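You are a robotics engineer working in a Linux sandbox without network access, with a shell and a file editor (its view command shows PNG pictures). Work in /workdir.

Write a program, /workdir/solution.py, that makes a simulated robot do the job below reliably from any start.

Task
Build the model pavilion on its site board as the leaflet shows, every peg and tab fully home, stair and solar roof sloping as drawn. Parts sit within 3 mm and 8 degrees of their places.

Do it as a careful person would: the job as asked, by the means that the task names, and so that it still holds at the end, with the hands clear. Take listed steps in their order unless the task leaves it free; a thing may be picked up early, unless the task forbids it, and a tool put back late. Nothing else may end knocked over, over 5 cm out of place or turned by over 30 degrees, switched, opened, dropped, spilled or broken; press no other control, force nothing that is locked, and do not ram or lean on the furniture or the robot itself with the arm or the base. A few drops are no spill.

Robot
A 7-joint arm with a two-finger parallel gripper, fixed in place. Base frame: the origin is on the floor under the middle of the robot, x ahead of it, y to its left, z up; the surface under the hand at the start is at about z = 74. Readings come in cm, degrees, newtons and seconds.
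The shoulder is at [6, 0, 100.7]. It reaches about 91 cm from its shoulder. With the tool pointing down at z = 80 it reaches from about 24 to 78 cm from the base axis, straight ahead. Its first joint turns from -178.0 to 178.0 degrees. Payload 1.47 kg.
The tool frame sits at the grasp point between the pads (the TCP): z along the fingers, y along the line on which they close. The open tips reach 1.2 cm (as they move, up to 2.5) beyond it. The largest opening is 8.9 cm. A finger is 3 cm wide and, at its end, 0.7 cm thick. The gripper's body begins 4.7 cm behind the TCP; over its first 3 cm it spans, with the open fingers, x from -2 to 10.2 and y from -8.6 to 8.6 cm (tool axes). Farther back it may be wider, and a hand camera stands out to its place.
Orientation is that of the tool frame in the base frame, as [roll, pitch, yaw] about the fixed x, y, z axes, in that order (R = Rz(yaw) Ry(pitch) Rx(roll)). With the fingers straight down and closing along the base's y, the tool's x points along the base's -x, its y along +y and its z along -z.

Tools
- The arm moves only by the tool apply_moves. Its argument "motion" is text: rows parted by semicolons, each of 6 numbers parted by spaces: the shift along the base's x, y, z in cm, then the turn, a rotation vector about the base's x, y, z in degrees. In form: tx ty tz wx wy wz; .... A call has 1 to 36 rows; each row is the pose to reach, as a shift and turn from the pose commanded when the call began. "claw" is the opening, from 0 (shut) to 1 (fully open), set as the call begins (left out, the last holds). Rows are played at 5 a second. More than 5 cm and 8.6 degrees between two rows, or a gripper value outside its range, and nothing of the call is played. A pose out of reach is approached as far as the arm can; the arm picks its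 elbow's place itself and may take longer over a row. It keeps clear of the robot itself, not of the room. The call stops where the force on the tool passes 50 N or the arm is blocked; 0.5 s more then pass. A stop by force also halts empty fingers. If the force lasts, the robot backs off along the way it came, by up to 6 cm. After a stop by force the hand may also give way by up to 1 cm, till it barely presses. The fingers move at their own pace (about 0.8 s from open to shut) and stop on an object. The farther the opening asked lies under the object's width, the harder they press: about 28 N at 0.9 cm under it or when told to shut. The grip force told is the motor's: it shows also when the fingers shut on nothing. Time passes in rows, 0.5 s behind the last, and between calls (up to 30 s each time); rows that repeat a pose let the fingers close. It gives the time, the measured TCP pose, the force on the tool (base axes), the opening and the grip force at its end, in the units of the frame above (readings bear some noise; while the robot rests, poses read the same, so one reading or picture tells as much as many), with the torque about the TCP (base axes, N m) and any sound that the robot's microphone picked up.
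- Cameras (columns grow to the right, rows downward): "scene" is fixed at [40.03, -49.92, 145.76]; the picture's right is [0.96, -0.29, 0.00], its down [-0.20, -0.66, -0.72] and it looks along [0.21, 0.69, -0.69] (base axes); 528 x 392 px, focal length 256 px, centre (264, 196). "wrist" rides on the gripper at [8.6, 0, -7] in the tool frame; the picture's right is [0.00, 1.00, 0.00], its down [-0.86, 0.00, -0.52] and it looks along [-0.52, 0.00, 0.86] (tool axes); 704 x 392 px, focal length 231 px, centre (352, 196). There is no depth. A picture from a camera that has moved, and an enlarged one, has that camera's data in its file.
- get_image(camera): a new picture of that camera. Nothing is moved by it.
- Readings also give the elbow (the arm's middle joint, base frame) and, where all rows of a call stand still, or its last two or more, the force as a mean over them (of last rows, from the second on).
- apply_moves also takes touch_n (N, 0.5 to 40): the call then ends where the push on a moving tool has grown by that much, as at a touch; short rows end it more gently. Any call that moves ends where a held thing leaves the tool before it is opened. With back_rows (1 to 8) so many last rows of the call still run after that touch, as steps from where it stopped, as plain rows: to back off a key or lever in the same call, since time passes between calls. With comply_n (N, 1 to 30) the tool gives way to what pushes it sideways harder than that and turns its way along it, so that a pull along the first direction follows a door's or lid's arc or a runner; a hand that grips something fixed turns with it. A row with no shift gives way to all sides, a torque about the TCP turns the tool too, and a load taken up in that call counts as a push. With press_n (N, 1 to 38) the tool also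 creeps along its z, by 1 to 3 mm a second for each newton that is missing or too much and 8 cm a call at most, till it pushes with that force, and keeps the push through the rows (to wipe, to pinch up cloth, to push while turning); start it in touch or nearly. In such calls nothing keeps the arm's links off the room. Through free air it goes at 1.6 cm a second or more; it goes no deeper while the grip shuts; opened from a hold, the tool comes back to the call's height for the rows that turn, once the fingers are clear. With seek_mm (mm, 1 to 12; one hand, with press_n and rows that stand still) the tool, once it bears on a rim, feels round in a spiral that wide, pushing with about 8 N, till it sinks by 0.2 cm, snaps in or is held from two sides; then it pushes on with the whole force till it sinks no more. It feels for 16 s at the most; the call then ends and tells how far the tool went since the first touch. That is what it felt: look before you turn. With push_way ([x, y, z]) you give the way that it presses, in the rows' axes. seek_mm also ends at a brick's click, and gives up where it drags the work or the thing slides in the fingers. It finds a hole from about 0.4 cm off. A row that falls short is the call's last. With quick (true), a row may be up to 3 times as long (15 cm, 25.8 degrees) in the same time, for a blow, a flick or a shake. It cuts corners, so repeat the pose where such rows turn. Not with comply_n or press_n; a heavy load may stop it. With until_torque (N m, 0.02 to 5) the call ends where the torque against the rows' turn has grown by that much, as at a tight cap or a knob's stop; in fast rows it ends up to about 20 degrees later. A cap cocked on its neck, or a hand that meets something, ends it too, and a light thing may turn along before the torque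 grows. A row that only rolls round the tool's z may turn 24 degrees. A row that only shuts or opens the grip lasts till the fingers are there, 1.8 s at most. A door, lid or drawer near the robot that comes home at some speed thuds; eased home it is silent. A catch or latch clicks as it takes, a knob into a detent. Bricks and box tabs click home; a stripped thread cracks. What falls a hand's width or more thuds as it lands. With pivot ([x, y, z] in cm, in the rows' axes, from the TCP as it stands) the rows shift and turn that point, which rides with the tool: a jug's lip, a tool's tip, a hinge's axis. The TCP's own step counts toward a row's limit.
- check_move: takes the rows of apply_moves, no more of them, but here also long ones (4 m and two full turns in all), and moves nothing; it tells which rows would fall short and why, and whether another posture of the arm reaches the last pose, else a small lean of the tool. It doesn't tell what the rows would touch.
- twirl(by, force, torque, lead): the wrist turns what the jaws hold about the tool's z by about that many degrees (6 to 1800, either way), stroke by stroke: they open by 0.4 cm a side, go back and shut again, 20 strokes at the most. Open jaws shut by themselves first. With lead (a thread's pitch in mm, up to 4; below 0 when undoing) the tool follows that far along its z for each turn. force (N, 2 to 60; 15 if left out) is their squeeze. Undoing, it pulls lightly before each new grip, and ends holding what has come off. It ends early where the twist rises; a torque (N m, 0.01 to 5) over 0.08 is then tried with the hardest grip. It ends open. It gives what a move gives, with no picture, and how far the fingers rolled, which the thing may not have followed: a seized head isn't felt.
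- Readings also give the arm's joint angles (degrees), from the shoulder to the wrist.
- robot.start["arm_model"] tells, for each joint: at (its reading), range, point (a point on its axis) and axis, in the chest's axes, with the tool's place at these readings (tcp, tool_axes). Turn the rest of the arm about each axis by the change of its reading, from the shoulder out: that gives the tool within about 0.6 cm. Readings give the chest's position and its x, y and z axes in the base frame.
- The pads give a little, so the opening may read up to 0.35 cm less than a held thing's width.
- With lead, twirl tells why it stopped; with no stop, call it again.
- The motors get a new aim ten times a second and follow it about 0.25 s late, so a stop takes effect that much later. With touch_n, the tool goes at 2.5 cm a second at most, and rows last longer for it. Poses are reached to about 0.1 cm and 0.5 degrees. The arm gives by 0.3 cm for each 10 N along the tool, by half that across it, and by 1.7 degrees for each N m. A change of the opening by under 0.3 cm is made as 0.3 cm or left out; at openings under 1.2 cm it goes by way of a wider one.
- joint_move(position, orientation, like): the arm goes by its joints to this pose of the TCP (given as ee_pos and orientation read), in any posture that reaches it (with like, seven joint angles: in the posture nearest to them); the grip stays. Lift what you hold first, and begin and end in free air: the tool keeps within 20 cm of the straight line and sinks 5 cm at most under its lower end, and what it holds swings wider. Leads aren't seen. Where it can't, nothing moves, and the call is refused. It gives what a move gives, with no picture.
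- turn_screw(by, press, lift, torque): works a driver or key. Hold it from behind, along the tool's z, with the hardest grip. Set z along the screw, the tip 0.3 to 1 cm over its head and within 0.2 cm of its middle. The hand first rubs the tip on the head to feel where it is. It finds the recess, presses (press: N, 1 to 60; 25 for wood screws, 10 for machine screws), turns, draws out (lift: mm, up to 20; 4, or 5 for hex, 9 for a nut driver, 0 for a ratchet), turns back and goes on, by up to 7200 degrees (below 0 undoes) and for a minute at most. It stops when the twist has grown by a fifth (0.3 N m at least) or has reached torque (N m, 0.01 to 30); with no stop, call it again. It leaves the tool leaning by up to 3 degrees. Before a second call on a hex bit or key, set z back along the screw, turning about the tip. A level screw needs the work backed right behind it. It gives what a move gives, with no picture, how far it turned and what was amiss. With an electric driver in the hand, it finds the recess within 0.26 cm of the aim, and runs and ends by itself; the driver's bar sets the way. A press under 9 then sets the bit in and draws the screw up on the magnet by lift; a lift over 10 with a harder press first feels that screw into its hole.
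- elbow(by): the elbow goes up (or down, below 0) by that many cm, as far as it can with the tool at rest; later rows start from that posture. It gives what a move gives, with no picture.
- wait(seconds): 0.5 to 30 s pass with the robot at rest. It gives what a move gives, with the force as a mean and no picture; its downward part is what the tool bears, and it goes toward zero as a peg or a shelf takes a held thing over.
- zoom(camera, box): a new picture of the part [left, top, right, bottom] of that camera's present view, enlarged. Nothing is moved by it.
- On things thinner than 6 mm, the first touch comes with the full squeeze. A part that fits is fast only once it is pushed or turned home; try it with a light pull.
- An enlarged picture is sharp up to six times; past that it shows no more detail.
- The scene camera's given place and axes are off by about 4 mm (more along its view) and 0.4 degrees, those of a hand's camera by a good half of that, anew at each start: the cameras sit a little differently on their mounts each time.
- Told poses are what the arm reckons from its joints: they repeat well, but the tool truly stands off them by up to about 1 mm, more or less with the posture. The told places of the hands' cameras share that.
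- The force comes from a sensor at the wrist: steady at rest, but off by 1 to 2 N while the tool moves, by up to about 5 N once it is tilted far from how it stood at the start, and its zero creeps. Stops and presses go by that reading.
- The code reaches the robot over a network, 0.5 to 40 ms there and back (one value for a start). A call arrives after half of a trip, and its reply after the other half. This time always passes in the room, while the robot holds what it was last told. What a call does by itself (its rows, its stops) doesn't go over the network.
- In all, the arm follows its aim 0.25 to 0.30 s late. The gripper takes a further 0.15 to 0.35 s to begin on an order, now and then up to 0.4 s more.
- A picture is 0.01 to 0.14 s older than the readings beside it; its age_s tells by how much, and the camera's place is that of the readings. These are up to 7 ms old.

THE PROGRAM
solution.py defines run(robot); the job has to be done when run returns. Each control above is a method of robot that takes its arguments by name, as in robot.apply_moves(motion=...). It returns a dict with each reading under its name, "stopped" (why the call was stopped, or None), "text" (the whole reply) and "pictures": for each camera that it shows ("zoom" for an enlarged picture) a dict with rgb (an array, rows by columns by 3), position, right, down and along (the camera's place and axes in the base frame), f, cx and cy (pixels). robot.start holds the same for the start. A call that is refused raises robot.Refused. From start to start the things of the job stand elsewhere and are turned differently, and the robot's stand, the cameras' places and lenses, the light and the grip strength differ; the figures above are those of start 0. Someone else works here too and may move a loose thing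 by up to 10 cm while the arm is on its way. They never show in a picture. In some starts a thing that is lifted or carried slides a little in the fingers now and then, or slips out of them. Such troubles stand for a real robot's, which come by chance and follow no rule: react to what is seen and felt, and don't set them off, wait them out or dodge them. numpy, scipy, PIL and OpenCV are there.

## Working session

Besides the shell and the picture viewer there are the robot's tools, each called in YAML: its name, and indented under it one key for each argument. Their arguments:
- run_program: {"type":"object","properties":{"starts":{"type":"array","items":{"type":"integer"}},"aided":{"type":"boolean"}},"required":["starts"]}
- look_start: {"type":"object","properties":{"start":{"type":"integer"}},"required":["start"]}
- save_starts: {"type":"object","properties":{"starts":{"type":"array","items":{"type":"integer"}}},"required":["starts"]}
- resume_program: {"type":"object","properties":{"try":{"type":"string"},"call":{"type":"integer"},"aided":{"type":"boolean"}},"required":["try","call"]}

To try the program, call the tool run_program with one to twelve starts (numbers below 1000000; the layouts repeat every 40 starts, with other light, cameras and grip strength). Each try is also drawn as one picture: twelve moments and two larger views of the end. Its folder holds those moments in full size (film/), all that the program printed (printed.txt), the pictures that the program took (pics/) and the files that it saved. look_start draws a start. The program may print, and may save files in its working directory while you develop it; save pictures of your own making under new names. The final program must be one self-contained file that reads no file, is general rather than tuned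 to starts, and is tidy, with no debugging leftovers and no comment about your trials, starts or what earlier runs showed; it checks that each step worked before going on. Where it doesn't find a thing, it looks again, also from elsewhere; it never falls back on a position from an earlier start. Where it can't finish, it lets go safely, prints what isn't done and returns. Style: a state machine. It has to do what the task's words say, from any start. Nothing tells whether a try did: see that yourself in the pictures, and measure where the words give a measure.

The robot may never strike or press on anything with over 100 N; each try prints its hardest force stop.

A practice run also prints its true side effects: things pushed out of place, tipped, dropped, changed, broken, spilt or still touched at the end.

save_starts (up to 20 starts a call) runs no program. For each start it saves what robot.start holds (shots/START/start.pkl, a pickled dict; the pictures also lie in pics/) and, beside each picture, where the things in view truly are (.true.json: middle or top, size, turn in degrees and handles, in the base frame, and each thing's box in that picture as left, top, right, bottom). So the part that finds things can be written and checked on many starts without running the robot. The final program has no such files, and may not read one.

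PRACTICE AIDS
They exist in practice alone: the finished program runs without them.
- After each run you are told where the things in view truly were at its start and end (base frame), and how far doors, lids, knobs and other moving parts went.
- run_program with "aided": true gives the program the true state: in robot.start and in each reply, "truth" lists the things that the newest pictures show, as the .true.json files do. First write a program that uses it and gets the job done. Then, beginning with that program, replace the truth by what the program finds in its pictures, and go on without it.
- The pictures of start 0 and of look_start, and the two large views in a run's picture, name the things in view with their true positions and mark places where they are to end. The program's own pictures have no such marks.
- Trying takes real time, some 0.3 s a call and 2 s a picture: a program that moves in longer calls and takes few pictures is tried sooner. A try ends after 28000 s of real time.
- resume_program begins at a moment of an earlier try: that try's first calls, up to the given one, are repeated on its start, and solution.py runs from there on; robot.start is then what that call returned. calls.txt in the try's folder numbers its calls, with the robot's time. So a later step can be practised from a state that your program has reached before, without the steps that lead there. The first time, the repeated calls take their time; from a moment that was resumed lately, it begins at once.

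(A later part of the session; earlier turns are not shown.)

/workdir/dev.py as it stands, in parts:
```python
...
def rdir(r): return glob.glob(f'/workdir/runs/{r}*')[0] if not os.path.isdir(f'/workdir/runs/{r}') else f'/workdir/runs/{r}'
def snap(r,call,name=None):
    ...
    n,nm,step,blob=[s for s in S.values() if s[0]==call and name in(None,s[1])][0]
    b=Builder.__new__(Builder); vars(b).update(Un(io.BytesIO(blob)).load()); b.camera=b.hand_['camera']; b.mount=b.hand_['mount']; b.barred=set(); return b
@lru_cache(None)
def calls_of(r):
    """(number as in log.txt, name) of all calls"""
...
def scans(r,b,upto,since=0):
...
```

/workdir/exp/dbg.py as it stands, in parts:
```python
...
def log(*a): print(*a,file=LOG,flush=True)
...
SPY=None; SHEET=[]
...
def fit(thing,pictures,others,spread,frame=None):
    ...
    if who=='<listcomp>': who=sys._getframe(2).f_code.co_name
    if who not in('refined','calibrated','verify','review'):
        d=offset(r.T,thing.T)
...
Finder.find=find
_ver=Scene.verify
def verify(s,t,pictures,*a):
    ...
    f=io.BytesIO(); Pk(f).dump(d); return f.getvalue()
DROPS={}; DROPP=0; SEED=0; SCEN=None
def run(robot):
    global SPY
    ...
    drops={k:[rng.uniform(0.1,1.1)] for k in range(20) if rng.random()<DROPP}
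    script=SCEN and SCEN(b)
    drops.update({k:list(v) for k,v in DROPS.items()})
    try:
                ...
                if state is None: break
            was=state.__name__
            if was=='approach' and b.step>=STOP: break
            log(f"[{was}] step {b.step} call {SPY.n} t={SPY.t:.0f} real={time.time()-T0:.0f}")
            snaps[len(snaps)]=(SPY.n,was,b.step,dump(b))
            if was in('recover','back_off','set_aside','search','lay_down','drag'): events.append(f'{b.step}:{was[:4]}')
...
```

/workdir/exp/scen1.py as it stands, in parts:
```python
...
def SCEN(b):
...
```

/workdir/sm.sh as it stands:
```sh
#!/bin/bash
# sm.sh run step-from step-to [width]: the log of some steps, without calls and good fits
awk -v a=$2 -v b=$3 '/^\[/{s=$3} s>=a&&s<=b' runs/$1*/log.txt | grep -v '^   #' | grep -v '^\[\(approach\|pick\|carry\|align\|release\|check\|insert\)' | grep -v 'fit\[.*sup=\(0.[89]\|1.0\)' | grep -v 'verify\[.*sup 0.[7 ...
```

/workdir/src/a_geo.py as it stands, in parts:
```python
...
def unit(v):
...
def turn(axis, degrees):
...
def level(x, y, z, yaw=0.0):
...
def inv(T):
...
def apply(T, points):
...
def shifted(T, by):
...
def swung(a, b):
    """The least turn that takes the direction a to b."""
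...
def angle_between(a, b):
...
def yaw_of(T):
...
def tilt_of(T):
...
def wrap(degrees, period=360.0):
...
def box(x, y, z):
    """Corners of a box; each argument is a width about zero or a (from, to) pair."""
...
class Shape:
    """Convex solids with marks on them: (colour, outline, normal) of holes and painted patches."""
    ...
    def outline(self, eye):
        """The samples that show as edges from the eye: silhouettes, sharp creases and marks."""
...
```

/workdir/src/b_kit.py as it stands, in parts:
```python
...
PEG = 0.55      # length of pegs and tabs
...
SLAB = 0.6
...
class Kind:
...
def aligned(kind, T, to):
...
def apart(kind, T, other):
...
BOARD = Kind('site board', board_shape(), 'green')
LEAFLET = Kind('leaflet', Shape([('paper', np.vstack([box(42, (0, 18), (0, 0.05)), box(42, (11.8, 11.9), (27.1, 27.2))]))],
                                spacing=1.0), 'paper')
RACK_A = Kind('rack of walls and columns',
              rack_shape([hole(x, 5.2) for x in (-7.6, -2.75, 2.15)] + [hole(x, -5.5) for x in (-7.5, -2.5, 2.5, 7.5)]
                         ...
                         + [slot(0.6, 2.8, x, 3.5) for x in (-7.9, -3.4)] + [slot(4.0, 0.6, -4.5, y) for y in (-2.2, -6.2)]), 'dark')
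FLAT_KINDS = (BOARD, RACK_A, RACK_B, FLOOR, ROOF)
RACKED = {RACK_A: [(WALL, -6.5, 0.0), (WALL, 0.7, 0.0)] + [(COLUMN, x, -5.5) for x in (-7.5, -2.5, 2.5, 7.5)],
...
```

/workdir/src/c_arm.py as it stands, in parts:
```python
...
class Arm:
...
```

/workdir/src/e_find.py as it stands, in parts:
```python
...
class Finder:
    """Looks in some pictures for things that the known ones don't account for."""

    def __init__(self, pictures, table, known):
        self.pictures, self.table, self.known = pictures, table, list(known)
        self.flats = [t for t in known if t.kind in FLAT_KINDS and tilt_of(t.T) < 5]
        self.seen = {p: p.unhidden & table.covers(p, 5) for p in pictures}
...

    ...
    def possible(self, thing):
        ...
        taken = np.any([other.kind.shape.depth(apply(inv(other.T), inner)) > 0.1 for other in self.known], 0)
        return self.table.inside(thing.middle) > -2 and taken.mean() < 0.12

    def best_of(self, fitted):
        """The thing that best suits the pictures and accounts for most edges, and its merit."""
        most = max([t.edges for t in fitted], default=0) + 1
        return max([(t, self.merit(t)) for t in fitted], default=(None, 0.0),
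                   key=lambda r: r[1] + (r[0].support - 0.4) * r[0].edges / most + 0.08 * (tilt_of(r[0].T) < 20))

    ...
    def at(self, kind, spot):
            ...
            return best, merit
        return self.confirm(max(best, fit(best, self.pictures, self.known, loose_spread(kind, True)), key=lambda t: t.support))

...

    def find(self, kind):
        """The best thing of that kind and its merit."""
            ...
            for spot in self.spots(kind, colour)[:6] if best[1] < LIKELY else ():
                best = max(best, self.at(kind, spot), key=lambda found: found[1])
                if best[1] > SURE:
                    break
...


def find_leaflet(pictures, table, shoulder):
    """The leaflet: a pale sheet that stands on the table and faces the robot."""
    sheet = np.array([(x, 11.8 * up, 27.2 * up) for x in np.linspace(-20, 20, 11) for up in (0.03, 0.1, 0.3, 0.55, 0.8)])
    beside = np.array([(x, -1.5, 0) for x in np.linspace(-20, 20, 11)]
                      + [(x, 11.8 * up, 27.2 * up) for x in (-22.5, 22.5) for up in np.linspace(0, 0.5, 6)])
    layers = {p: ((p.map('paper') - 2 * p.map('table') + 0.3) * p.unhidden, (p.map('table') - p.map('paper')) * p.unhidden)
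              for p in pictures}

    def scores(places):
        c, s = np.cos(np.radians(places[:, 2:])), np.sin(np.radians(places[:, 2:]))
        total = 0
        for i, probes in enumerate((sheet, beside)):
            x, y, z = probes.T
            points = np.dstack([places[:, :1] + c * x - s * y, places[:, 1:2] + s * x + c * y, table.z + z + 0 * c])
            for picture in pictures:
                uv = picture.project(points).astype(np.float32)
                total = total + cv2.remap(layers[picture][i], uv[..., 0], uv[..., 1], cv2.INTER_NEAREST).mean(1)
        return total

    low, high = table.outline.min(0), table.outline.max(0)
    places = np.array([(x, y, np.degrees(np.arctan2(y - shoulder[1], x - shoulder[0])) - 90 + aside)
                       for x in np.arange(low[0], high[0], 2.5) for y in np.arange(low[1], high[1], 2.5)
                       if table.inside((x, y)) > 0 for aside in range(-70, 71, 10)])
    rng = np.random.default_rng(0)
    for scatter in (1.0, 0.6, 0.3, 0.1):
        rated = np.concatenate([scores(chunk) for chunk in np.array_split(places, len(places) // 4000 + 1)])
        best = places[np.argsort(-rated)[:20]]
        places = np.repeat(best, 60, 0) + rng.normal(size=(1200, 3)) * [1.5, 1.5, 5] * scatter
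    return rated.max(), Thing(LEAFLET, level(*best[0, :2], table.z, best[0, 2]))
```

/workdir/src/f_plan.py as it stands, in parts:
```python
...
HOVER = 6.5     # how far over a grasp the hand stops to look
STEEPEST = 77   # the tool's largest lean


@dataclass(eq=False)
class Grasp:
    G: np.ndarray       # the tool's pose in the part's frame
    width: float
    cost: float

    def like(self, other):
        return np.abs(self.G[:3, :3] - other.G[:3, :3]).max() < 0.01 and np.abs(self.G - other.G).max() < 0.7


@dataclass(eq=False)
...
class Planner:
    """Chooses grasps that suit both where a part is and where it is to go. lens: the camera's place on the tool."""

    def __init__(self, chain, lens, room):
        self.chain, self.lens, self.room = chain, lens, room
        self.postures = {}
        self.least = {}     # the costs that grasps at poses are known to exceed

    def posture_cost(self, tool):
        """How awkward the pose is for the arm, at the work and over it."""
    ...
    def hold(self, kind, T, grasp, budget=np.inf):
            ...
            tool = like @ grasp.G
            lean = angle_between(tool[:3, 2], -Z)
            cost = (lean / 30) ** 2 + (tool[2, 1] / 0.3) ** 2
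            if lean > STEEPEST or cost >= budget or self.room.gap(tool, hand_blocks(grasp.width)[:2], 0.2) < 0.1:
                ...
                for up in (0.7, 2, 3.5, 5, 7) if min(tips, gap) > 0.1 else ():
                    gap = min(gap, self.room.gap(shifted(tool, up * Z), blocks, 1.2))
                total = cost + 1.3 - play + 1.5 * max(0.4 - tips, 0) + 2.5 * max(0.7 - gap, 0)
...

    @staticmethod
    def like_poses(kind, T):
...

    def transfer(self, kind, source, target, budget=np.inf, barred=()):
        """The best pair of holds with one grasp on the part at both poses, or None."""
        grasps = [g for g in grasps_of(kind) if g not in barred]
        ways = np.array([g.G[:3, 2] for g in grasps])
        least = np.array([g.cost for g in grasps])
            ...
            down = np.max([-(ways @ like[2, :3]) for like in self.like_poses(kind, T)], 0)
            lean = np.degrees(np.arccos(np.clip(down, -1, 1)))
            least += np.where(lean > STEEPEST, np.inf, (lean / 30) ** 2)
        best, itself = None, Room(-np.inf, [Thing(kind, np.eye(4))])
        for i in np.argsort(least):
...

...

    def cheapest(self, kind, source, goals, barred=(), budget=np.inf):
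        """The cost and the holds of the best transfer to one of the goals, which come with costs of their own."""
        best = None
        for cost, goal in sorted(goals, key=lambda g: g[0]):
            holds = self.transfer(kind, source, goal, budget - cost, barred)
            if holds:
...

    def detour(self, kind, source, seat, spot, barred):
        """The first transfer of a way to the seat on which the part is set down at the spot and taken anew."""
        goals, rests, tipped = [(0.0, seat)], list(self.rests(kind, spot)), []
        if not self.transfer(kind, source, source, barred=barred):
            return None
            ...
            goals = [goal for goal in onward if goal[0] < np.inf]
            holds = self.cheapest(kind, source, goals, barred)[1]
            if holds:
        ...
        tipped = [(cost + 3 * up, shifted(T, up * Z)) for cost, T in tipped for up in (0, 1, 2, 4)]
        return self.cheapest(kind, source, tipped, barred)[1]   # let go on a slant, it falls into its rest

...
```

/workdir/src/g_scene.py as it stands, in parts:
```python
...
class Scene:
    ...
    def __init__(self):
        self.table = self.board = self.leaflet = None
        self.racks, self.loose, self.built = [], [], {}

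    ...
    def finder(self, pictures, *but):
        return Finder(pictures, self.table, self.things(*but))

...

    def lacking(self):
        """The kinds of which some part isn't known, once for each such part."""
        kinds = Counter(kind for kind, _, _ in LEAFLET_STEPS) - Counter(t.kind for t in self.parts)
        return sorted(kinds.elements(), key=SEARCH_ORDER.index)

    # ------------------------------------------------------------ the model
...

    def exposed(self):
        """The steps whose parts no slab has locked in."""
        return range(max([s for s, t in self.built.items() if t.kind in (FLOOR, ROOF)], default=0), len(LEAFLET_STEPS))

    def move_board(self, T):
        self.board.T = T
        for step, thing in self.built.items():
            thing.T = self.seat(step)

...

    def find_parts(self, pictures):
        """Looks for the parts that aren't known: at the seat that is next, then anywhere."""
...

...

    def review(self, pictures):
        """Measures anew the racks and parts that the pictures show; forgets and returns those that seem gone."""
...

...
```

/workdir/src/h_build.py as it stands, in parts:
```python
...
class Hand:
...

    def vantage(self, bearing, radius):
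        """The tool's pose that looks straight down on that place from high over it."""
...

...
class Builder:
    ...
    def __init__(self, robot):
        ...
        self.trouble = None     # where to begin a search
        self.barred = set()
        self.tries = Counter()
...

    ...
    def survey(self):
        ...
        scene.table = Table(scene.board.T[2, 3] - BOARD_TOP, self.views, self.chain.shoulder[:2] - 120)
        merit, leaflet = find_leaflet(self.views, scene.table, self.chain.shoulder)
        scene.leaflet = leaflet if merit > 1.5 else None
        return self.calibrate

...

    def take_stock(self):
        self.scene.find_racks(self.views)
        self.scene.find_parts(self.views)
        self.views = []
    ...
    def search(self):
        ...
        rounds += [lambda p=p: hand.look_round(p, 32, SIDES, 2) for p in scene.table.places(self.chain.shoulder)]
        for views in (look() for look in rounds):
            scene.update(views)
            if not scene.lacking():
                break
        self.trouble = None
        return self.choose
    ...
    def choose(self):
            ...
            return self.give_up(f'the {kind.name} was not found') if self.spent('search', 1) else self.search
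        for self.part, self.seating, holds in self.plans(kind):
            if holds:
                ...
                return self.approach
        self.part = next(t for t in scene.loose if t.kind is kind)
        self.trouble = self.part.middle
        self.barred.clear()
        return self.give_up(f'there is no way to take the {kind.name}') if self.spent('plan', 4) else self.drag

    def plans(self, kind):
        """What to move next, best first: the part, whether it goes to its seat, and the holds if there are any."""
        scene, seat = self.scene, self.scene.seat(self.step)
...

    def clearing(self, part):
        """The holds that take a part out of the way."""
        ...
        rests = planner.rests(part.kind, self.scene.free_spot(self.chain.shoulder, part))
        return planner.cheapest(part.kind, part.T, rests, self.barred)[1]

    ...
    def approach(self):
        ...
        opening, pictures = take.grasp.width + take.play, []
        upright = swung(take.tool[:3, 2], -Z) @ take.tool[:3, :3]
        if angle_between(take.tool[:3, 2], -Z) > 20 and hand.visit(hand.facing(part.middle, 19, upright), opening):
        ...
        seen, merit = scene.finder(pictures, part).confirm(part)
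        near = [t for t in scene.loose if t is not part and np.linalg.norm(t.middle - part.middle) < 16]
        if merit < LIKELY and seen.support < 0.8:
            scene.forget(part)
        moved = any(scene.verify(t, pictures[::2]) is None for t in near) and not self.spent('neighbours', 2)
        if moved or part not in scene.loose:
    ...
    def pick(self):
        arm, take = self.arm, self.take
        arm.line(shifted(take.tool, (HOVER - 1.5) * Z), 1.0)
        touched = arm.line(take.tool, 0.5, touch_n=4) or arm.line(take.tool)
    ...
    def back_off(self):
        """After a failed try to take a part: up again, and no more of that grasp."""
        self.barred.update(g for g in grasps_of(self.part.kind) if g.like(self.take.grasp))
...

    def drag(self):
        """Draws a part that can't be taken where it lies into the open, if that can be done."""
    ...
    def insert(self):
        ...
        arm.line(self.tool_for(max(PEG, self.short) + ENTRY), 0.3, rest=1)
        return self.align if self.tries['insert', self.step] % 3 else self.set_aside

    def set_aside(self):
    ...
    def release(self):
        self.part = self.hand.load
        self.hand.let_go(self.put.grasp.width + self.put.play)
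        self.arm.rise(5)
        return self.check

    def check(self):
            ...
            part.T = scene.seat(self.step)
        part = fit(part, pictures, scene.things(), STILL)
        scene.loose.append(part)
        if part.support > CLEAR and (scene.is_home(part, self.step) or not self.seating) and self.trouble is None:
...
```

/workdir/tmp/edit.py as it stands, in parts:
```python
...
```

View /workdir/tmp/a.png

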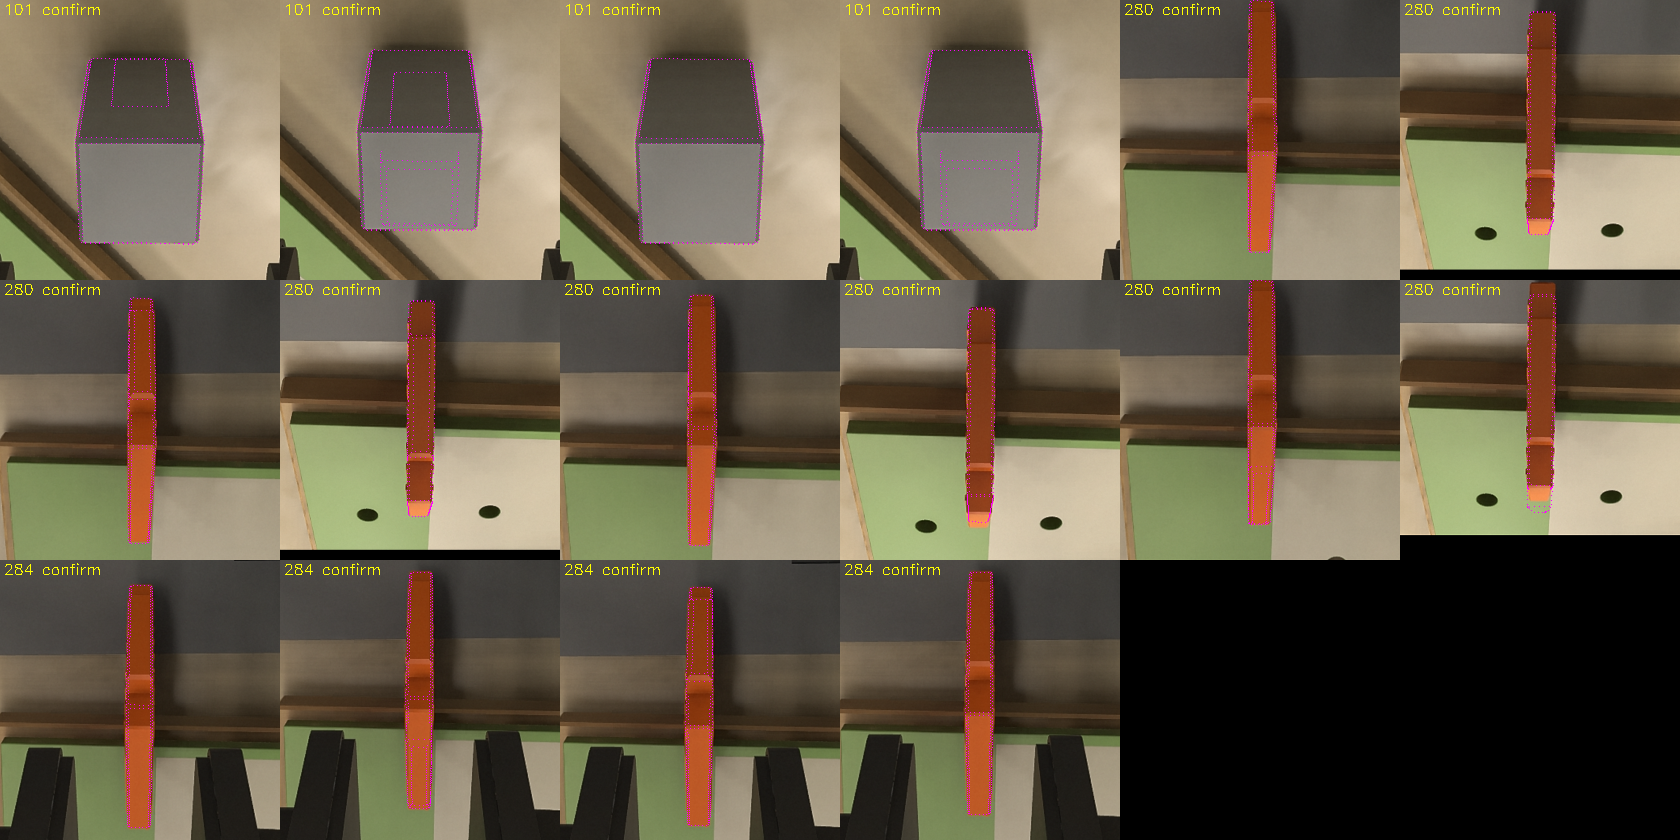

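```bash
cd /workdir && ./sm.sh 026_start14 11 11 190 | grep -v 'confirm\|verify' | head -24; cat tmp/v9.py; cat tmp/t9.py
```

```text
[lay_down] step 11 call 644 t=1009 real=1197
[choose] step 11 call 650 t=1016 real=1202
 grasp window screen G [4.57 0. 6.06] z [-0.97 0. -0.26] w 0.6 costs 2.72 0.26 8.20 play 1.3 0.6 lean 15>75 seat
[choose] step 11 call 654 t=1028 real=1216
 grasp window screen G [1.66 -0. 1.89] z [-1. 0. 0.] w 4.9 costs 1.18 0.28 0.00 play 1.3 1.3 lean 1>0 rest [24.58 63.35 78.45] [-1. -0. -0.]
 !! short #655 row 1
chest position: [-0.02, 0.0, 100.71]
chest axes: [[1.0, 0.0, 0.0], [0.0, 1.0, 0.0], [-60.0, -108.6, 56.5, 100.0, 116.6, 113.0, -36.2]
[choose] step 11 call 659 t=1064 real=1272
 grasp window screen G [4.57 0. 6.06] z [-0.97 0. -0.26] w 0.6 costs 2.72 0.26 8.20 play 1.3 0.6 lean 15>75 seat
[choose] step 11 call 664 t=1076 real=1283
 grasp window screen G [-1.66 0. 1.89] z [1. 0. 0.] w 4.9 costs 1.18 0.29 0.00 play 1.3 1.3 lean 1>0 rest [24.58 63.35 78.45] [1. 0. -0.]
[choose] step 11 call 668 t=1110 real=1338
 grasp window screen G [4.57 0. 6.06] z [-0.97 0. -0.26] w 0.6 costs 2.72 0.26 8.20 play 1.3 0.6 lean 15>75 seat
[choose] step 11 call 672 t=1120 real=1349
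 grasp window screen G [1.66 -0. 1.89] z [-1. 0. 0.] w 4.9 costs 1.18 0.29 0.00 play 1.3 1.3 lean 1>0 rest [24.58 63.35 78.45] [-1. -0. -0.]
[choose] step 11 call 676 t=1155 real=1420
 grasp window screen G [4.57 0. 6.06] z [-0.97 0. -0.26] w 0.6 costs 2.72 0.26 8.20 play 1.3 0.6 lean 15>75 seat
[choose] step 11 call 680 t=1165 real=1430
 grasp window screen G [-1.66 0. 1.89] z [1. 0. 0.] w 4.9 costs 1.18 0.29 0.00 play 1.3 1.3 lean 1>0 rest [24.58 63.35 78.45] [1. 0. -0.]
[choose] step 11 call 684 t=1200 real=1491
 grasp window screen G [-4.57 0. 6.06] z [0.97 0. -0.26] w 0.6 costs 2.72 0.26 8.20 play 1.3 0.6 lean 15>75 seat
[choose] step 11 call 688 t=1209 real=1501
 grasp window screen G [1.66 -0. 1.89] z [-1. 0. 0.] w 4.9 costs 1.18 0.28 0.00 play 1.3 1.3 lean 1>0 rest [24.58 63.35 78.45] [-1. -0. -0.]
from dev import *
b=snap('026_start14',650,'choose'); sc=b.scene; sc.tally(); part=[t for t in sc.loose if t.kind is SCREEN][0]
pl=Planner(b.chain,b.camera[:3,3],sc.room(part)); seat=sc.seat(11); best={}
for g in grasps_of(SCREEN):
    if g.width>1 or g.G[2,2]>0: continue
    a=round(np.degrees(np.arctan2(g.G[0,2],-g.G[2,2])))
    if abs(a) not in (30,45,60) or g.cost>3.2: continue
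    s=pl.hold(SCREEN,part.T,g); p=pl.hold(SCREEN,seat,g); k=(a,int(np.sign(g.G[1,1])))
    v=(g.cost+(s.cost if s else 50)+(p.cost if p else 100),g.cost,s and s.cost,p and p.cost)
    if k not in best or v[0]<best[k][0]: best[k]=v
for k in sorted(best): print(k,np.array(best[k],float).round(1))
print(part.T[:3,2],seat[:3,0],seat[:3,3])
exec(open('dev.py').read())
import sys
st=pickle.load(open('shots/1/start.pkl','rb')); chain=Chain(st)
tb,K=world(1)
for step in map(int,sys.argv[1:]):
    kind=LEAFLET_STEPS[step][0]
    sc=Scene(); sc.table=tb; sc.board=[t for t in K if t.kind is BOARD][0]; sc.leaflet=([t for t in K if t.kind is LEAFLET]+[None])[0]
    sc.racks=[t for t in K if t.kind in RACKED]
    for i in range(step): sc.built[i]=Thing(LEAFLET_STEPS[i][0],sc.seat(i))
    for R,tip in kind.rests:
        part=Thing(kind,kind.resting(turn(Z,20)@R,50,-22,74)); t0=time.time(); out=[]
        for hop in range(4):
            pl=Planner(chain,np.array([8.6,0,-7]),sc.room()); h=pl.transfer(kind,part.T,sc.seat(step)); direct=bool(h)
            h=h or pl.detour(kind,part.T,sc.seat(step),sc.free_spot(chain.shoulder,part),())
            if not h: out.append('NONE'); break
            out.append('w%.1f %d>%d c%.1f+%.1f+%.1f %s'%(h[0].grasp.width,angle_between(h[0].tool[:3,2],-Z),angle_between(h[1].tool[:3,2],-Z),h[0].grasp.cost,h[0].cost,h[1].cost,'seat' if direct else str((-h[1].T[2,:3]).round(2))+' up %.1f'%(apply(h[1].T,kind.shape.points)[:,2].min()-74)))
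            if direct: break
            part=Thing(kind,h[1].T)
        print(step,kind.name,(-R[2]).round(1),' | '.join(out),'%.0fs'%(time.time()-t0),flush=True)
```

```bash
cd /workdir && python3 - <<'E'
import sys; sys.path.insert(0,'tmp')
from edit import *
f='src/f_plan.py'
between(f,"    def like(self, other):","@dataclass(eq=False)\nclass Hold",'''
''')
sub(f,"    cost: float\n\n\n\n@dataclass(eq=False)\nclass Hold","    cost: float\n\n\n@dataclass(eq=False)\nclass Hold") if "    cost: float\n\n\n\n@dataclass(eq=False)\nclass Hold" in open(f).read() else None
sub(f,'''@lru_cache(None)
def grasps_of''','''def withdrawn(tool, by):
    """The tool's pose drawn up by that much, along the pads where these slant."""
    return shifted(tool, by * unit(Z - tool[2, 1] * tool[:3, 1]))


def lean_cost(lean):
    return np.where(lean > STEEPEST, np.inf, (lean / 30) ** 2 + np.maximum(lean - 60, 0) / 4)


@lru_cache(None)
def grasps_of''')
between(f,'    """Chooses grasps that suit both',"        self.postures = {}",'''    """Chooses grasps that suit both where a part is and where it is to go.

    lens: the camera's place on the tool; barred: the tool's poses in which a try to take a part has failed.
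    """

    def __init__(self, chain, lens, room, barred):
        self.chain, self.lens, self.room, self.barred = chain, lens, room, barred
''')
between(f,"            lean = angle_between(tool[:3, 2], -Z)\n            cost = (lean","            foot = ",'''            cost = lean_cost(angle_between(tool[:3, 2], -Z)) + (tool[2, 1] / 0.3) ** 2
            if cost >= budget or self.room.gap(tool, hand_blocks(grasp.width)[:2], 0.2) < 0.1:
                continue
            cost += 4 * sum(np.abs((tool - T)[:3] * [5, 0, 5, 1.3]).max() < 1 for T in self.barred)
''')
sub(f,"self.room.gap(shifted(tool, up * Z), blocks, 1.2))","self.room.gap(withdrawn(tool, up), blocks, 1.2))")
between(f,"    def transfer(self, kind, source, target","        ways = np",'''    def transfer(self, kind, source, target, budget=np.inf):
        """The best pair of holds with one grasp on the part at both poses, or None."""
        grasps = grasps_of(kind)
''')
sub(f,'''            lean = np.degrees(np.arccos(np.clip(down, -1, 1)))
            least += np.where(lean > STEEPEST, np.inf, (lean / 30) ** 2)
''','''            least += lean_cost(np.degrees(np.arccos(np.clip(down, -1, 1))))
''')
sub(f,"def cheapest(self, kind, source, goals, barred=(), budget=np.inf):","def cheapest(self, kind, source, goals):")
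sub(f,"""        best = None
        for cost, goal in sorted""","""        best, budget = None, np.inf
        for cost, goal in sorted""")
sub(f,"budget - cost, barred)","budget - cost)")
sub(f,'''    def detour(self, kind, source, seat, spot, barred):
        """The first transfer of a way to the seat on which the part is set down at the spot and taken anew."""''','''    def detour(self, kind, source, seat, spot):
        """The first transfer of a way to the seat on which the part may be set down at the spot and taken anew."""''')
sub(f,"source, source, barred=barred)","source, source)")
sub(f,"holds = self.cheapest(kind, source, goals, barred)[1]","holds = self.cheapest(kind, source, goals + [(-2.0, seat)])[1]")
sub(f,"self.cheapest(kind, source, tipped, barred)[1]","self.cheapest(kind, source, tipped)[1]")

f='src/h_build.py'
sub(f,"self.barred = set()","self.barred = []")
between(f,"        for self.part, self.seating, holds in self.plans(kind):","        self.part = next(",'''        for self.part, holds in self.plans(kind):
            if holds:
                self.take, self.put = holds
                self.seating = scene.is_home(Thing(self.part.kind, self.put.T), self.step)
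                return self.approach
''')
sub(f,"        self.barred.clear()\n","")
between(f,'        """What to move next, best first','    def clearing','''        """What to move next, best first: the part, and the holds if there are any."""
        scene, seat = self.scene, self.scene.seat(self.step)
        strays = [t for t in scene.loose if scene.on_board(t)]
        parts = [t for t in strays if t.kind is kind] or [t for t in scene.loose if t.kind is kind]
        parts.sort(key=lambda t: abs(t.T[2, 2]) < 0.99)
        for stray in strays:
            if stray.kind is not kind and Room(-np.inf, [stray]).gap(seat, kind.shape.blocks) < 1:
                yield stray, self.clearing(stray)
        for part in parts:
            yield part, self.planner(part).transfer(kind, part.T, seat, AWKWARD)
        for part in parts:
            yield part, self.planner(part).detour(kind, part.T, seat, scene.free_spot(self.chain.shoulder, part))
        for other in sorted(scene.loose, key=lambda t: np.linalg.norm(t.middle - parts[0].middle)):
            if other is not parts[0] and (other in strays or np.linalg.norm(other.middle - parts[0].middle) < 12):
                yield other, self.clearing(other)

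    def planner(self, *but):
        return Planner(self.chain, self.hand.camera[:3, 3], self.scene.room(*but), self.barred)

''')
sub(f,"part.T, rests, self.barred)[1]","part.T, rests)[1]")
sub('src/f_plan.py',"STEEPEST = 77   # the tool's largest lean\n","STEEPEST = 77   # the tool's largest lean\nAWKWARD = 13    # the cost of a transfer from which on other ways are weighed against it\n")
between(f,"        upright = swung(take.tool","        near = [t for t in scene.loose",'''        if tilt_of(part.T) > 10 and not part.kind.flips or 10 < tilt_of(part.T) < 170 or tilt_of(take.tool) < 160:
            upright = swung(take.tool[:3, 2], -Z) @ take.tool[:3, :3]
            twists = sorted((70, -70), key=lambda twist: abs(wrap(yaw_of(hand.attitude(part.middle).T @ upright) - twist)))
            if any(hand.visit(hand.facing(part.middle, 19, turn(Z, twist) @ upright @ turn(Y, -10)), opening) for twist in twists + [0]):
                pictures += hand.look(part)
        if not hand.travel(withdrawn(take.tool, HOVER), opening):
            return self.back_off
        pictures += hand.look(part)
        seen, merit = scene.finder(pictures, part).confirm(part)
''')
sub(f,"""            scene.forget(part)
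        moved =""","""            scene.reject(part)
        moved =""")
sub(f,"arm.line(shifted(take.tool, (HOVER - 1.5) * Z), 1.0)","arm.line(withdrawn(take.tool, HOVER - 1.5), 1.0)")
between(f,'        """After a failed try to take a part',"    def drag(self)",'''        """After a failed try to take a part: up again, and rather not that way once more."""
        self.barred.append(self.take.tool)
        self.arm.line(withdrawn(self.arm.aim, HOVER), 1.0, rest=1)
        return self.choose

''')
sub(f,"""        self.hand.let_go(self.put.grasp.width + self.put.play)
        self.arm.rise(5)
""","""        self.hand.let_go(self.put.grasp.width + self.put.play)
        self.arm.line(withdrawn(self.arm.aim, 5), 1.0, rest=1)
""")
sub(f,"        part = fit(part, pictures, scene.things(), STILL)\n","        part = scene.finder(pictures).likeliest(fit(part, pictures, scene.things(), STILL), 3.0)\n")
sub(f,"""        return self.align if self.tries['insert', self.step] % 3 else self.set_aside
""","""        if self.tries['insert', self.step] % 3:
            return self.align
        self.trouble = self.put.T[:3, 3]
        return self.set_aside
""")
f='src/e_find.py'
between(f,"        return self.confirm(max(best, fit","    def find(self, kind)",'''        best = max(best, fit(best, self.pictures, self.known, loose_spread(kind, True)), key=lambda t: t.support)
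        return self.confirm(best, 0.0)

    def likeliest(self, thing, margin):
        """The thing, or a lookalike turn of it for which the pictures show more edges, by that many cm."""
        rivals = [Thing(thing.kind, thing.T @ T) for T in thing.kind.lookalikes]
        rivals = [fit(t, self.pictures, self.known, STILL) for t in rivals
                  if apply(t.T, t.kind.shape.points)[:, 2].min() > self.table.z - 0.3 and self.possible(t)]
        leads = [(evidence(t, thing, self.pictures, self.known) - evidence(thing, t, self.pictures, self.known), t)
                 for t in rivals if t.support > thing.support - 0.25]
        return max([(margin, thing)] + leads, key=lambda lead: lead[0])[1]

    def confirm(self, thing, margin=1.5):
        """The thing measured anew, and its merit."""
        thing = self.likeliest(fit(thing, self.pictures, self.known, STILL), margin)
        return thing, self.merit(thing)

''')
E
grep -n "barred" src/*.py exp/*.py dev.py | cut -c1-140; sed -n '/^class Grasp/,/^class Hold/p' src/f_plan.py
```

```text
src/f_plan.py:150:    lens: the camera's place on the tool; barred: the tool's poses in which a try to take a part has failed.
src/f_plan.py:153:    def __init__(self, chain, lens, room, barred):
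src/f_plan.py:154:        self.chain, self.lens, self.room, self.barred = chain, lens, room, barred
src/f_plan.py:182:            cost += 4 * sum(np.abs((tool - T)[:3] * [5, 0, 5, 1.3]).max() < 1 for T in self.barred)
src/h_build.py:131:        self.barred = []
src/h_build.py:246:        return Planner(self.chain, self.hand.camera[:3, 3], self.scene.room(*but), self.barred)
src/h_build.py:295:        self.barred.append(self.take.tool)
exp/dbg.py:69:    d={k:v for k,v in vars(b).items() if k not in('hand','arm','views','barred')}
exp/dbg.py:78:        b.hand=Hand.__new__(Hand); vars(b.hand).update(b.hand_); b.hand.robot=SPY; b.barred=set(); b.tries=Counter()
dev.py:48:    b=Builder.__new__(Builder); vars(b).update(Un(io.BytesIO(blob)).load()); b.camera=b.hand_['camera']; b.mount=b.hand_['mount'];
class Grasp:
    G: np.ndarray       # the tool's pose in the part's frame
    width: float
    cost: float


@dataclass(eq=False)
class Hold:
```

```bash
cd /workdir && python3 - <<'E'
import sys; sys.path.insert(0,'tmp')
from edit import *
f='src/f_plan.py'
sub(f,"cost += 4 * sum(np.abs((tool - T)[:3] * [5, 0, 5, 1.3]).max() < 1 for T in self.barred)","cost += 4 * sum(alike(tool, T) for T in self.barred)")
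sub(f,"def lean_cost(lean):",'''def alike(tool, other):
    """Whether the fingers stand nearly the same in two poses of the tool."""
    d = inv(tool) @ other
    return min(abs(d[1, 1]), d[2, 2]) > 0.98 and np.linalg.norm(d[:3, 3]) < 0.8


def lean_cost(lean):''')
f='src/h_build.py'
between(f,"        if tilt_of(part.T) > 10 and not","        if not hand.travel(withdrawn",'''        if tilt_of(aligned(part.kind, part.T, np.eye(4))) > 10 or angle_between(take.tool[:3, 2], -Z) > 20:
            pictures += hand.look_across(part, take.tool, opening)
''')
sub(f,"    def vantage(self, bearing, radius):",'''    def look_across(self, part, tool, opening):
        """Close pictures of the part from another side than the one that the camera has in that pose of the tool."""
        upright = swung(tool[:3, 2], -Z) @ tool[:3, :3]
        twist = yaw_of(upright @ self.attitude(part.middle, 0, 0).T)
        for aside in np.copysign(70, twist) * np.array([-1, 1, 0]):
            if self.visit(self.facing(part.middle, 19, self.attitude(part.middle, twist + aside, -10)), opening):
                return self.look(part)
        return []

    def vantage(self, bearing, radius):''')
sub(f,'''        merit, leaflet = find_leaflet(self.views, scene.table, self.chain.shoulder)
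        scene.leaflet = leaflet if merit > 1.5 else None
''','''        scene.leaflet = find_leaflet(self.views, scene.table, self.chain.shoulder)
''')
sub(f,'''    def take_stock(self):
''','''    def take_stock(self):
        self.scene.leaflet = find_leaflet(self.views, self.scene.table, self.chain.shoulder)
''')
sub(f,'''        for views in (look() for look in rounds):
            scene.update(views)
            if not scene.lacking():
                break
''','''        for look in rounds:
            if scene.update(look()):
                break
''')
f='src/b_kit.py'
between(f,"LEAFLET = Kind(","RACK_A =",'''SHEET_UP = turn(X, -27.5) @ Z
LEAFLET = Kind('leaflet', Shape([('paper', np.vstack([box(42, (0, 17), (0, 0.05)), box(42, 0.1, 0.1) + 29.7 * SHEET_UP]))],
                                spacing=1.0), 'paper')
''')
sub(f,"FLAT_KINDS = (BOARD, RACK_A, RACK_B, FLOOR, ROOF)","SLABS = (FLOOR, ROOF)\nFLAT_KINDS = (BOARD, RACK_A, RACK_B) + SLABS")
f='src/e_find.py'
between(f,"def find_leaflet(",None,'''def find_leaflet(pictures, table, shoulder):
    """The leaflet, a pale sheet that stands on the table and faces the robot, or None."""
    layers = {p: ((p.map('paper') - 2 * p.map('table') + 0.3) * p.unhidden, (p.map('table') - p.map('paper')) * p.unhidden)
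              for p in pictures}

    def rim(inward):
        points = [(x, inward) for x in np.linspace(-19, 19, 12)]
        points += [(side * (21 - inward), up) for side in (1, -1) for up in np.linspace(1.5, 16, 6)]
        return np.array(points) @ [X, SHEET_UP]

    def scores(places, margin):
        c, s = np.cos(np.radians(places[:, 2:])), np.sin(np.radians(places[:, 2:]))
        total = 0
        for i, probes in enumerate((np.vstack([rim(margin), rim(4 * margin)]), rim(-margin))):
            x, y, z = probes.T
            points = np.dstack([places[:, :1] + c * x - s * y, places[:, 1:2] + s * x + c * y, table.z + z + 0 * c])
            for picture in pictures:
                uv = (picture.project(points) - 0.5).astype(np.float32)
                total = total + cv2.remap(layers[picture][i], uv[..., 0], uv[..., 1], cv2.INTER_LINEAR).mean(1)
        return total

    low, high = table.outline.min(0), table.outline.max(0)
    places = np.array([(x, y, np.degrees(np.arctan2(y - shoulder[1], x - shoulder[0])) - 90 + aside)
                       for x in np.arange(low[0], high[0], 2.5) for y in np.arange(low[1], high[1], 2.5)
                       if table.inside((x, y)) > 0 for aside in range(-70, 71, 10)])
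    rng = np.random.default_rng(0)
    for margin in (2.0, 1.4, 0.8, 0.4, 0.25, 0.25):
        rated = np.concatenate([scores(chunk, margin) for chunk in np.array_split(places, len(places) // 4000 + 1)])
        best = places[np.argsort(-rated)[:20]]
        places = np.repeat(best, 60, 0) + rng.normal(size=(1200, 3)) * [0.7, 0.7, 2.2] * margin
    print('leaflet', rated.max())
    return Thing(LEAFLET, level(*best[0, :2], table.z, best[0, 2])) if rated.max() > 1.2 else None
''')
sub(f,'''    """Looks in some pictures for things that the known ones don't account for."""

    def __init__(self, pictures, table, known):
        self.pictures, self.table, self.known = pictures, table, list(known)
''','''    """Looks in some pictures for things that the known ones don't account for. phantoms: finds that proved false."""

    def __init__(self, pictures, table, known, phantoms=()):
        self.pictures, self.table, self.known, self.phantoms = pictures, table, list(known), phantoms
''')
sub(f,'''        return self.table.inside(thing.middle) > -2 and taken.mean() < 0.12
''','''        return self.table.inside(thing.middle) > -2 and taken.mean() < 0.12

    def haunts(self, thing):
        """Whether this is a weak find where one of its kind has proved false before."""
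        near = (np.linalg.norm(t.middle - thing.middle) < 1.5 * t.kind.shape.radius for t in self.phantoms if t.kind is thing.kind)
        return thing.support < 0.78 and any(near)
''')
sub(f,'''                best = max(best, self.at(kind, spot), key=lambda found: found[1])
''','''                thing, merit = self.at(kind, spot)
                if merit > best[1] and not self.haunts(thing):
                    best = thing, merit
''')
f='src/g_scene.py'
sub(f,"self.racks, self.loose, self.built = [], [], {}","self.racks, self.loose, self.built, self.phantoms = [], [], {}, []")
sub(f,"return Finder(pictures, self.table, self.things(*but))","return Finder(pictures, self.table, self.things(*but), self.phantoms)")
sub(f,"    def lacking(self):",'''    def reject(self, thing):
        self.forget(thing)
        self.phantoms.append(thing)

    def lacking(self):''')
between(f,"    def exposed(self):","    def move_board",'''    def exposed(self):
        """The steps whose parts no slab has locked in, or may lie on unknown."""
        if set(SLABS) & set(self.lacking()):
            return ()
        return range(max([s for s, t in self.built.items() if t.kind in SLABS], default=0), len(LEAFLET_STEPS))

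''')
between(f,"    def find_parts(self, pictures):","    @staticmethod",'''    def find_parts(self, pictures, kinds=SEARCH_ORDER):
        """Looks for those parts of these kinds that aren't known: at the seat that is next, then anywhere."""
        step = self.tally()
        due = None if step is None else Thing(LEAFLET_STEPS[step][0], self.seat(step))
        if due and due.kind in kinds and due.kind in self.lacking():
            there = self.verify(due, pictures)
            self.loose += [there] if there and there.support > 0.75 else []
        for kind in kinds:
            while kind in self.lacking():
                finder = self.finder(pictures)
                if kind in SLABS and due and kind is due.kind:      # it may lie on the pegs that are to carry it
                    finder.flats.append(Thing(kind, shifted(due.T, (PEG - SLAB) * Z)))
                thing, merit = finder.find(kind)
                if merit <= LIKELY:
                    break
                self.loose.append(thing)

''')
sub(f,'''        """The kinds of which some part isn't known, once for each such part."""
        kinds = Counter(kind for kind, _, _ in LEAFLET_STEPS) - Counter(t.kind for t in self.parts)
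        return sorted(kinds.elements(), key=SEARCH_ORDER.index)
''','''        """The kinds of which some part isn't known."""
        return set(Counter(kind for kind, _, _ in LEAFLET_STEPS) - Counter(t.kind for t in self.parts))
''')
sub(f,"if set(SLABS) & set(self.lacking()):","if self.lacking() & set(SLABS):")
between(f,"    def review(self, pictures):",None,'''    def review_built(self, pictures):
        """Takes the built parts that the pictures show out of place for loose; forgets and returns those that seem gone."""
        gone = []
        for step in sorted(self.built, reverse=True):
            thing = self.built[step]
            seen = self.verify(thing, pictures) if step in self.exposed() else Thing(thing.kind, thing.T)
            if seen and seen.edges:
                seen = self.finder(pictures, thing).likeliest(seen, 4.0)
            if seen and not self.is_home(seen, step):
                self.forget(thing)
                self.loose.append(seen)
            elif not seen and thing.kind not in SLABS:
                self.forget(thing)
                gone.append(thing)
        return gone

    def review(self, pictures):
        """Measures anew the racks and loose parts that the pictures show; forgets and returns those that seem gone."""
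        gone = []
        for thing in self.racks + self.loose:
            seen = self.verify(thing, pictures)
            if seen is None:
                self.forget(thing)
                gone.append(thing)
            elif thing.support < seen.support or apart(thing.kind, thing.T, seen.T)[0] > 0.4:
                thing.T, thing.support = seen.T, seen.support
        return gone

    def find_board(self, pictures):
        """Follows the board, with what is built on it, also to a new place; tells whether it is known."""
        if self.track(pictures):
            return True
        places = [(t.kind, inv(self.board.T) @ t.T) for t in self.built.values()]
        board, merit = self.finder(pictures, self.board, *self.built.values()).find(loaded(BOARD, places))
        if merit > LIKELY:
            self.move_board(board.T)
        return merit > LIKELY and self.track(pictures)

    def update(self, pictures):
        """Brings all that is known in line with the pictures; tells whether everything is accounted for."""
        self.find_parts(pictures, SLABS)
        tracked = self.find_board(pictures)
        gone = self.review(pictures) + (self.review_built(pictures) if tracked else [])
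        self.find_racks(pictures)
        self.find_parts(pictures)
        for thing in gone:      # it may only be hidden by a part that has been found since
            if thing.kind in self.lacking() and self.verify(thing, pictures):
                self.loose.append(thing)
        return tracked and not self.lacking()
''')
f='exp/dbg.py'
sub(f,"b.barred=set(); b.tries","b.barred=[]; b.tries")
sub(f,"if who not in('refined','calibrated','verify','review'):","if who not in('refined','calibrated','verify','review','review_built'):")
sub(f,"            was=state.__name__\n","""            was=state.__name__
            if b.step>top: top,T1=b.step,time.time()
            if time.time()-T0>CAP[0] or time.time()-T1>CAP[1]: print('CAPPED at step',b.step); break
""")
sub(f,"    script=SCEN and SCEN(b)\n","    script=SCEN and SCEN(b); top,T1=-1,time.time()\n")
sub(f,"SCEN=None\n","SCEN=None; CAP=(4500,1300)\n")
sub(f,"_ver=Scene.verify","""_lik=Finder.likeliest
def likeliest(s,t,m):
    r=_lik(s,t,m)
    if r is not t: log(f"  !! flipped[{sys._getframe(1).f_code.co_name}] #{SPY.n} {t.kind.name} tilt {tilt_of(t.T):.0f}>{tilt_of(r.T):.0f} lead {evidence(r,t,s.pictures,s.known)-evidence(t,r,s.pictures,s.known):.1f}")
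    return r
Finder.likeliest=likeliest
_ver=Scene.verify""")
sub(f,"'calibrated','verify'","'likeliest','calibrated','verify'")
sub('dev.py',"b.barred=set(); return b","b.barred=[]; vars(b.scene).setdefault('phantoms',[]); return b")
E
cat > tmp/w1.py <<'E'
from dev import *
ims=[]
for r in sys.argv[1:]:
    S=pickle.load(open(rdir(r)+'/dbg.pkl','rb'))['snaps']; c=[s[0] for s in S.values() if s[1]=='take_stock'][0]
    b=snap(r,c,'take_stock'); P=scans(r,b,c); L=b.scene.leaflet
    t0=time.time(); G=find_leaflet(P[1:7],b.scene.table,b.chain.shoulder); F=find_leaflet(P[1:],b.scene.table,b.chain.shoulder)
    for A in (G,F):
        d=inv(L.T)@A.T; print(r,len(P),d[:3,3],'%.1f'%yaw_of(d),'%.0fs'%(time.time()-t0))
E
python3 tmp/w1.py 026_start10 026_start11 026_start12 026_start14 025_start3 025_start9 024_start1 024_start4 022_start6 022_start7
```

```text
leaflet 8.972749
leaflet 11.328813
026_start10 12 [-0.332  0.404  0.187] -0.3 4s
026_start10 12 [-0.282  0.455  0.187] -0.2 4s
leaflet 9.945429
leaflet 14.107161
026_start11 13 [-0.785  0.057 -0.03 ] 0.8 5s
026_start11 13 [-0.777  0.048 -0.03 ] 0.7 5s
leaflet 9.489425
leaflet 12.437815
026_start12 12 [-0.573  0.12  -0.281] -0.4 4s
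026_start12 12 [-0.634  0.12  -0.281] -0.4 4s
leaflet 7.3345413
leaflet 9.160546
026_start14 12 [-0.495  0.521  0.399] -0.8 4s
026_start14 12 [-0.422  0.593  0.399] -0.7 4s
leaflet 8.337944
leaflet 10.235223
025_start3 11 [-0.532  0.157 -0.198] -1.2 3s
025_start3 11 [-0.573  0.179 -0.198] -1.2 3s
leaflet 8.452463
leaflet 10.856312
025_start9 11 [-0.275 -0.044 -0.075] -1.0 4s
025_start9 11 [-0.306 -0.036 -0.075] -1.0 4s
leaflet 8.243406
leaflet 9.250761
024_start1 10 [-0.033 -0.021 -0.024] -0.6 3s
024_start1 10 [-0.094 -0.025 -0.024] -0.6 3s
leaflet 6.7886047
leaflet 8.6209955
024_start4 12 [-0.483  0.602 -0.117] -0.5 4s
024_start4 12 [-0.463  0.632 -0.117] -0.5 4s
leaflet 6.295636
leaflet 8.775141
022_start6 12 [0.89  0.145 0.331] 0.0 4s
022_start6 12 [0.749 0.127 0.331] 0.1 4s
leaflet 9.965223
leaflet 11.842021
022_start7 12 [-0.297  0.293  0.218] -0.1 4s
022_start7 12 [-0.282  0.274  0.218] 0.1 4s
```

```bash
cd /workdir && python3 - <<'E'
import sys; sys.path.insert(0,'tmp')
from edit import *
sub('src/e_find.py',"    print('leaflet', rated.max())\n","")
sub('src/e_find.py',"rated.max() > 1.2","rated.max() > 3")
E
python3 -m pyflakes --version 2>/dev/null; cat tmp/u7.py; cat tmp/v6.py; cat exp/scen1.py
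```

```text
from dev import *
r,c0,c1=sys.argv[1],int(sys.argv[2]),int(sys.argv[3])
b=snap(r,c0,'search'); P=scans(r,b,c1,c0); sc=b.scene
before=list(sc.parts)
t0=time.time(); sc.update(P); print('%.1fs'%(time.time()-t0),'lacking',[k.name for k in sc.lacking()])
new=[t for t in sc.parts if t not in before]; ims=[]
for t in new:
    print(t.kind.name,t.middle,'tilt %.0f sup %.2f merit %.2f'%(tilt_of(t.T),t.support,sc.finder(P,t).merit(t)))
    ims+=[crop(p,t,sc.things(),330) for p in P[:4]]
if len(sys.argv)>4:
    t=Thing(COLUMN,pose([float(a) for a in sys.argv[4:7]])@pose(-COLUMN.shape.middle)); ims+=[crop(p,t,[],330,9) for p in P[:4]]
cv2.imwrite('tmp/a.png',tile(ims,min(4,len(P))))
from dev import *
b=snap(sys.argv[1],int(sys.argv[2]),'choose'); b.step=b.scene.tally(); kind=LEAFLET_STEPS[b.step][0]
class H: camera=b.camera
b.hand=H; b.tries=Counter(); t0=time.time()
for part,seating,holds in b.plans(kind):
    print(part.kind.name,part.middle,seating,holds and (holds[0].grasp.width,holds[0].cost,holds[1].cost,holds[1].T[2,:3]),'%.0fs'%(time.time()-t0))
    if holds: break
def show(b,kind): 
    for t in b.scene.loose:
        if t.kind is kind: print(kind.name,t.middle.round(1),'tilt %.0f'%tilt_of(t.T))
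def SCEN(b):
    sc=b.scene
    part=[t for t in sc.loose if t.kind is SCREEN][0]
    goals=[]
    for host in [sc.board]+sc.racks:
        lo,hi=host.kind.shape.blocks[-1]; c=(lo+hi)/2
        for a,half in ((0,1),(90,0),(180,1),(270,0)):
            for x in (-4,0,4): goals.append((0,host.T@level(c[0],c[1],lo[2],a)@pose((x,-(hi-lo)[half]/2-0.75,0.62),turn(X,12))))
    goals=[g for g in goals if sc.room(part).gap(g[1],np.array([[[-5,-8,2],[5,-1.5,4]]]))>0.3 and sc.table.inside(apply(g[1],(0,-5,0)))>6]
    print(len(goals),"goals"); b.part,b.seating=part,False; b.take,b.put=b.planner(part).cheapest(SCREEN,part.T,goals)[1]
    yield b.approach
    show(b,SCREEN)
    for i in range(2):
        b.part=max([t for t in sc.loose if t.kind is SCREEN],key=lambda t:abs(t.T[2,1])); b.trouble=b.part.middle
        h=b.planner(b.part).transfer(SCREEN,b.part.T,b.part.T); print('takeable',bool(h))
        if h and i: break
        yield b.drag
        show(b,SCREEN)
    part=[t for t in sc.loose if t.kind is DOME][0]; spot=sc.free_spot(b.chain.shoulder,part)
    goals=[(0,DOME.resting(turn(Z,a)@turn(Y,100),*spot,sc.table.z+0.3)) for a in range(0,360,30)]
    b.part,b.seating=part,False; b.take,b.put=b.planner(part).cheapest(DOME,part.T,goals)[1]
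    yield b.approach
    for i in range(3):
        show(b,DOME); part=[t for t in sc.loose if t.kind is DOME][0]
        if tilt_of(part.T)<10: break
        b.part,b.seating=part,False; b.take,b.put=b.planner(part).detour(DOME,part.T,sc.seat(13),sc.free_spot(b.chain.shoulder,part),())
        yield b.approach
```

```bash
cd /workdir && python3 tmp/u7.py 026_start12 2312 2333; cp tmp/a.png tmp/b.png; grep -n '^\[search\|^\[choose' runs/026_start10/log.txt | cut -c1-60 | tail -32 | tr '\n' ';'
```

```text
4.3s lacking []
roof [49.332 -0.887 86.383] tilt 4 sup 0.87 merit 1.35
206:[choose] step 2 call 192 t=242 real=373;232:[choose] step 3 call 211 t=270 real=394;249:[search] step 4 call 225 t=295 real=412;300:[choose] step 4 call 305 t=394 real=596;308:[search] step 4 call 313 t=430 real=626;327:[choose] step 4 call 336 t=447 real=665;353:[choose] step 4 call 355 t=500 real=700;370:[search] step 5 call 369 t=524 real=716;420:[choose] step 5 call 450 t=618 real=861;428:[search] step 5 call 458 t=650 real=891;475:[choose] step 5 call 538 t=748 real=1039;481:[search] step 5 call 542 t=774 real=1061;523:[choose] step 5 call 622 t=872 real=1212;531:[search] step 5 call 630 t=903 real=1243;546:[choose] step 5 call 651 t=918 real=1282;572:[choose] step 5 call 670 t=966 real=1314;580:[search] step 6 call 678 t=982 real=1329;624:[choose] step 6 call 759 t=1084 real=1491;632:[search] step 6 call 767 t=1116 real=1527;646:[choose] step 6 call 788 t=1131 real=1590;654:[search] step 6 call 796 t=1169 real=1616;704:[choose] step 6 call 891 t=1295 real=1810;710:[search] step 6 call 895 t=1331 real=1877;724:[choose] step 6 call 916 t=1347 real=1907;726:[search] step 6 call 916 t=1347 real=1924;727:[choose] step 6 call 916 t=1347 real=1924;729:[search] step 6 call 916 t=1347 real=1941;730:[choose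] step 6 call 916 t=1347 real=1942;732:[search] step 6 call 916 t=1347 real=1959;733:[choose] step 6 call 916 t=1347 real=1959;735:[search] step 6 call 916 t=1347 real=1977;736:[choose] step 6 call 916 t=1347 real=1977;
```

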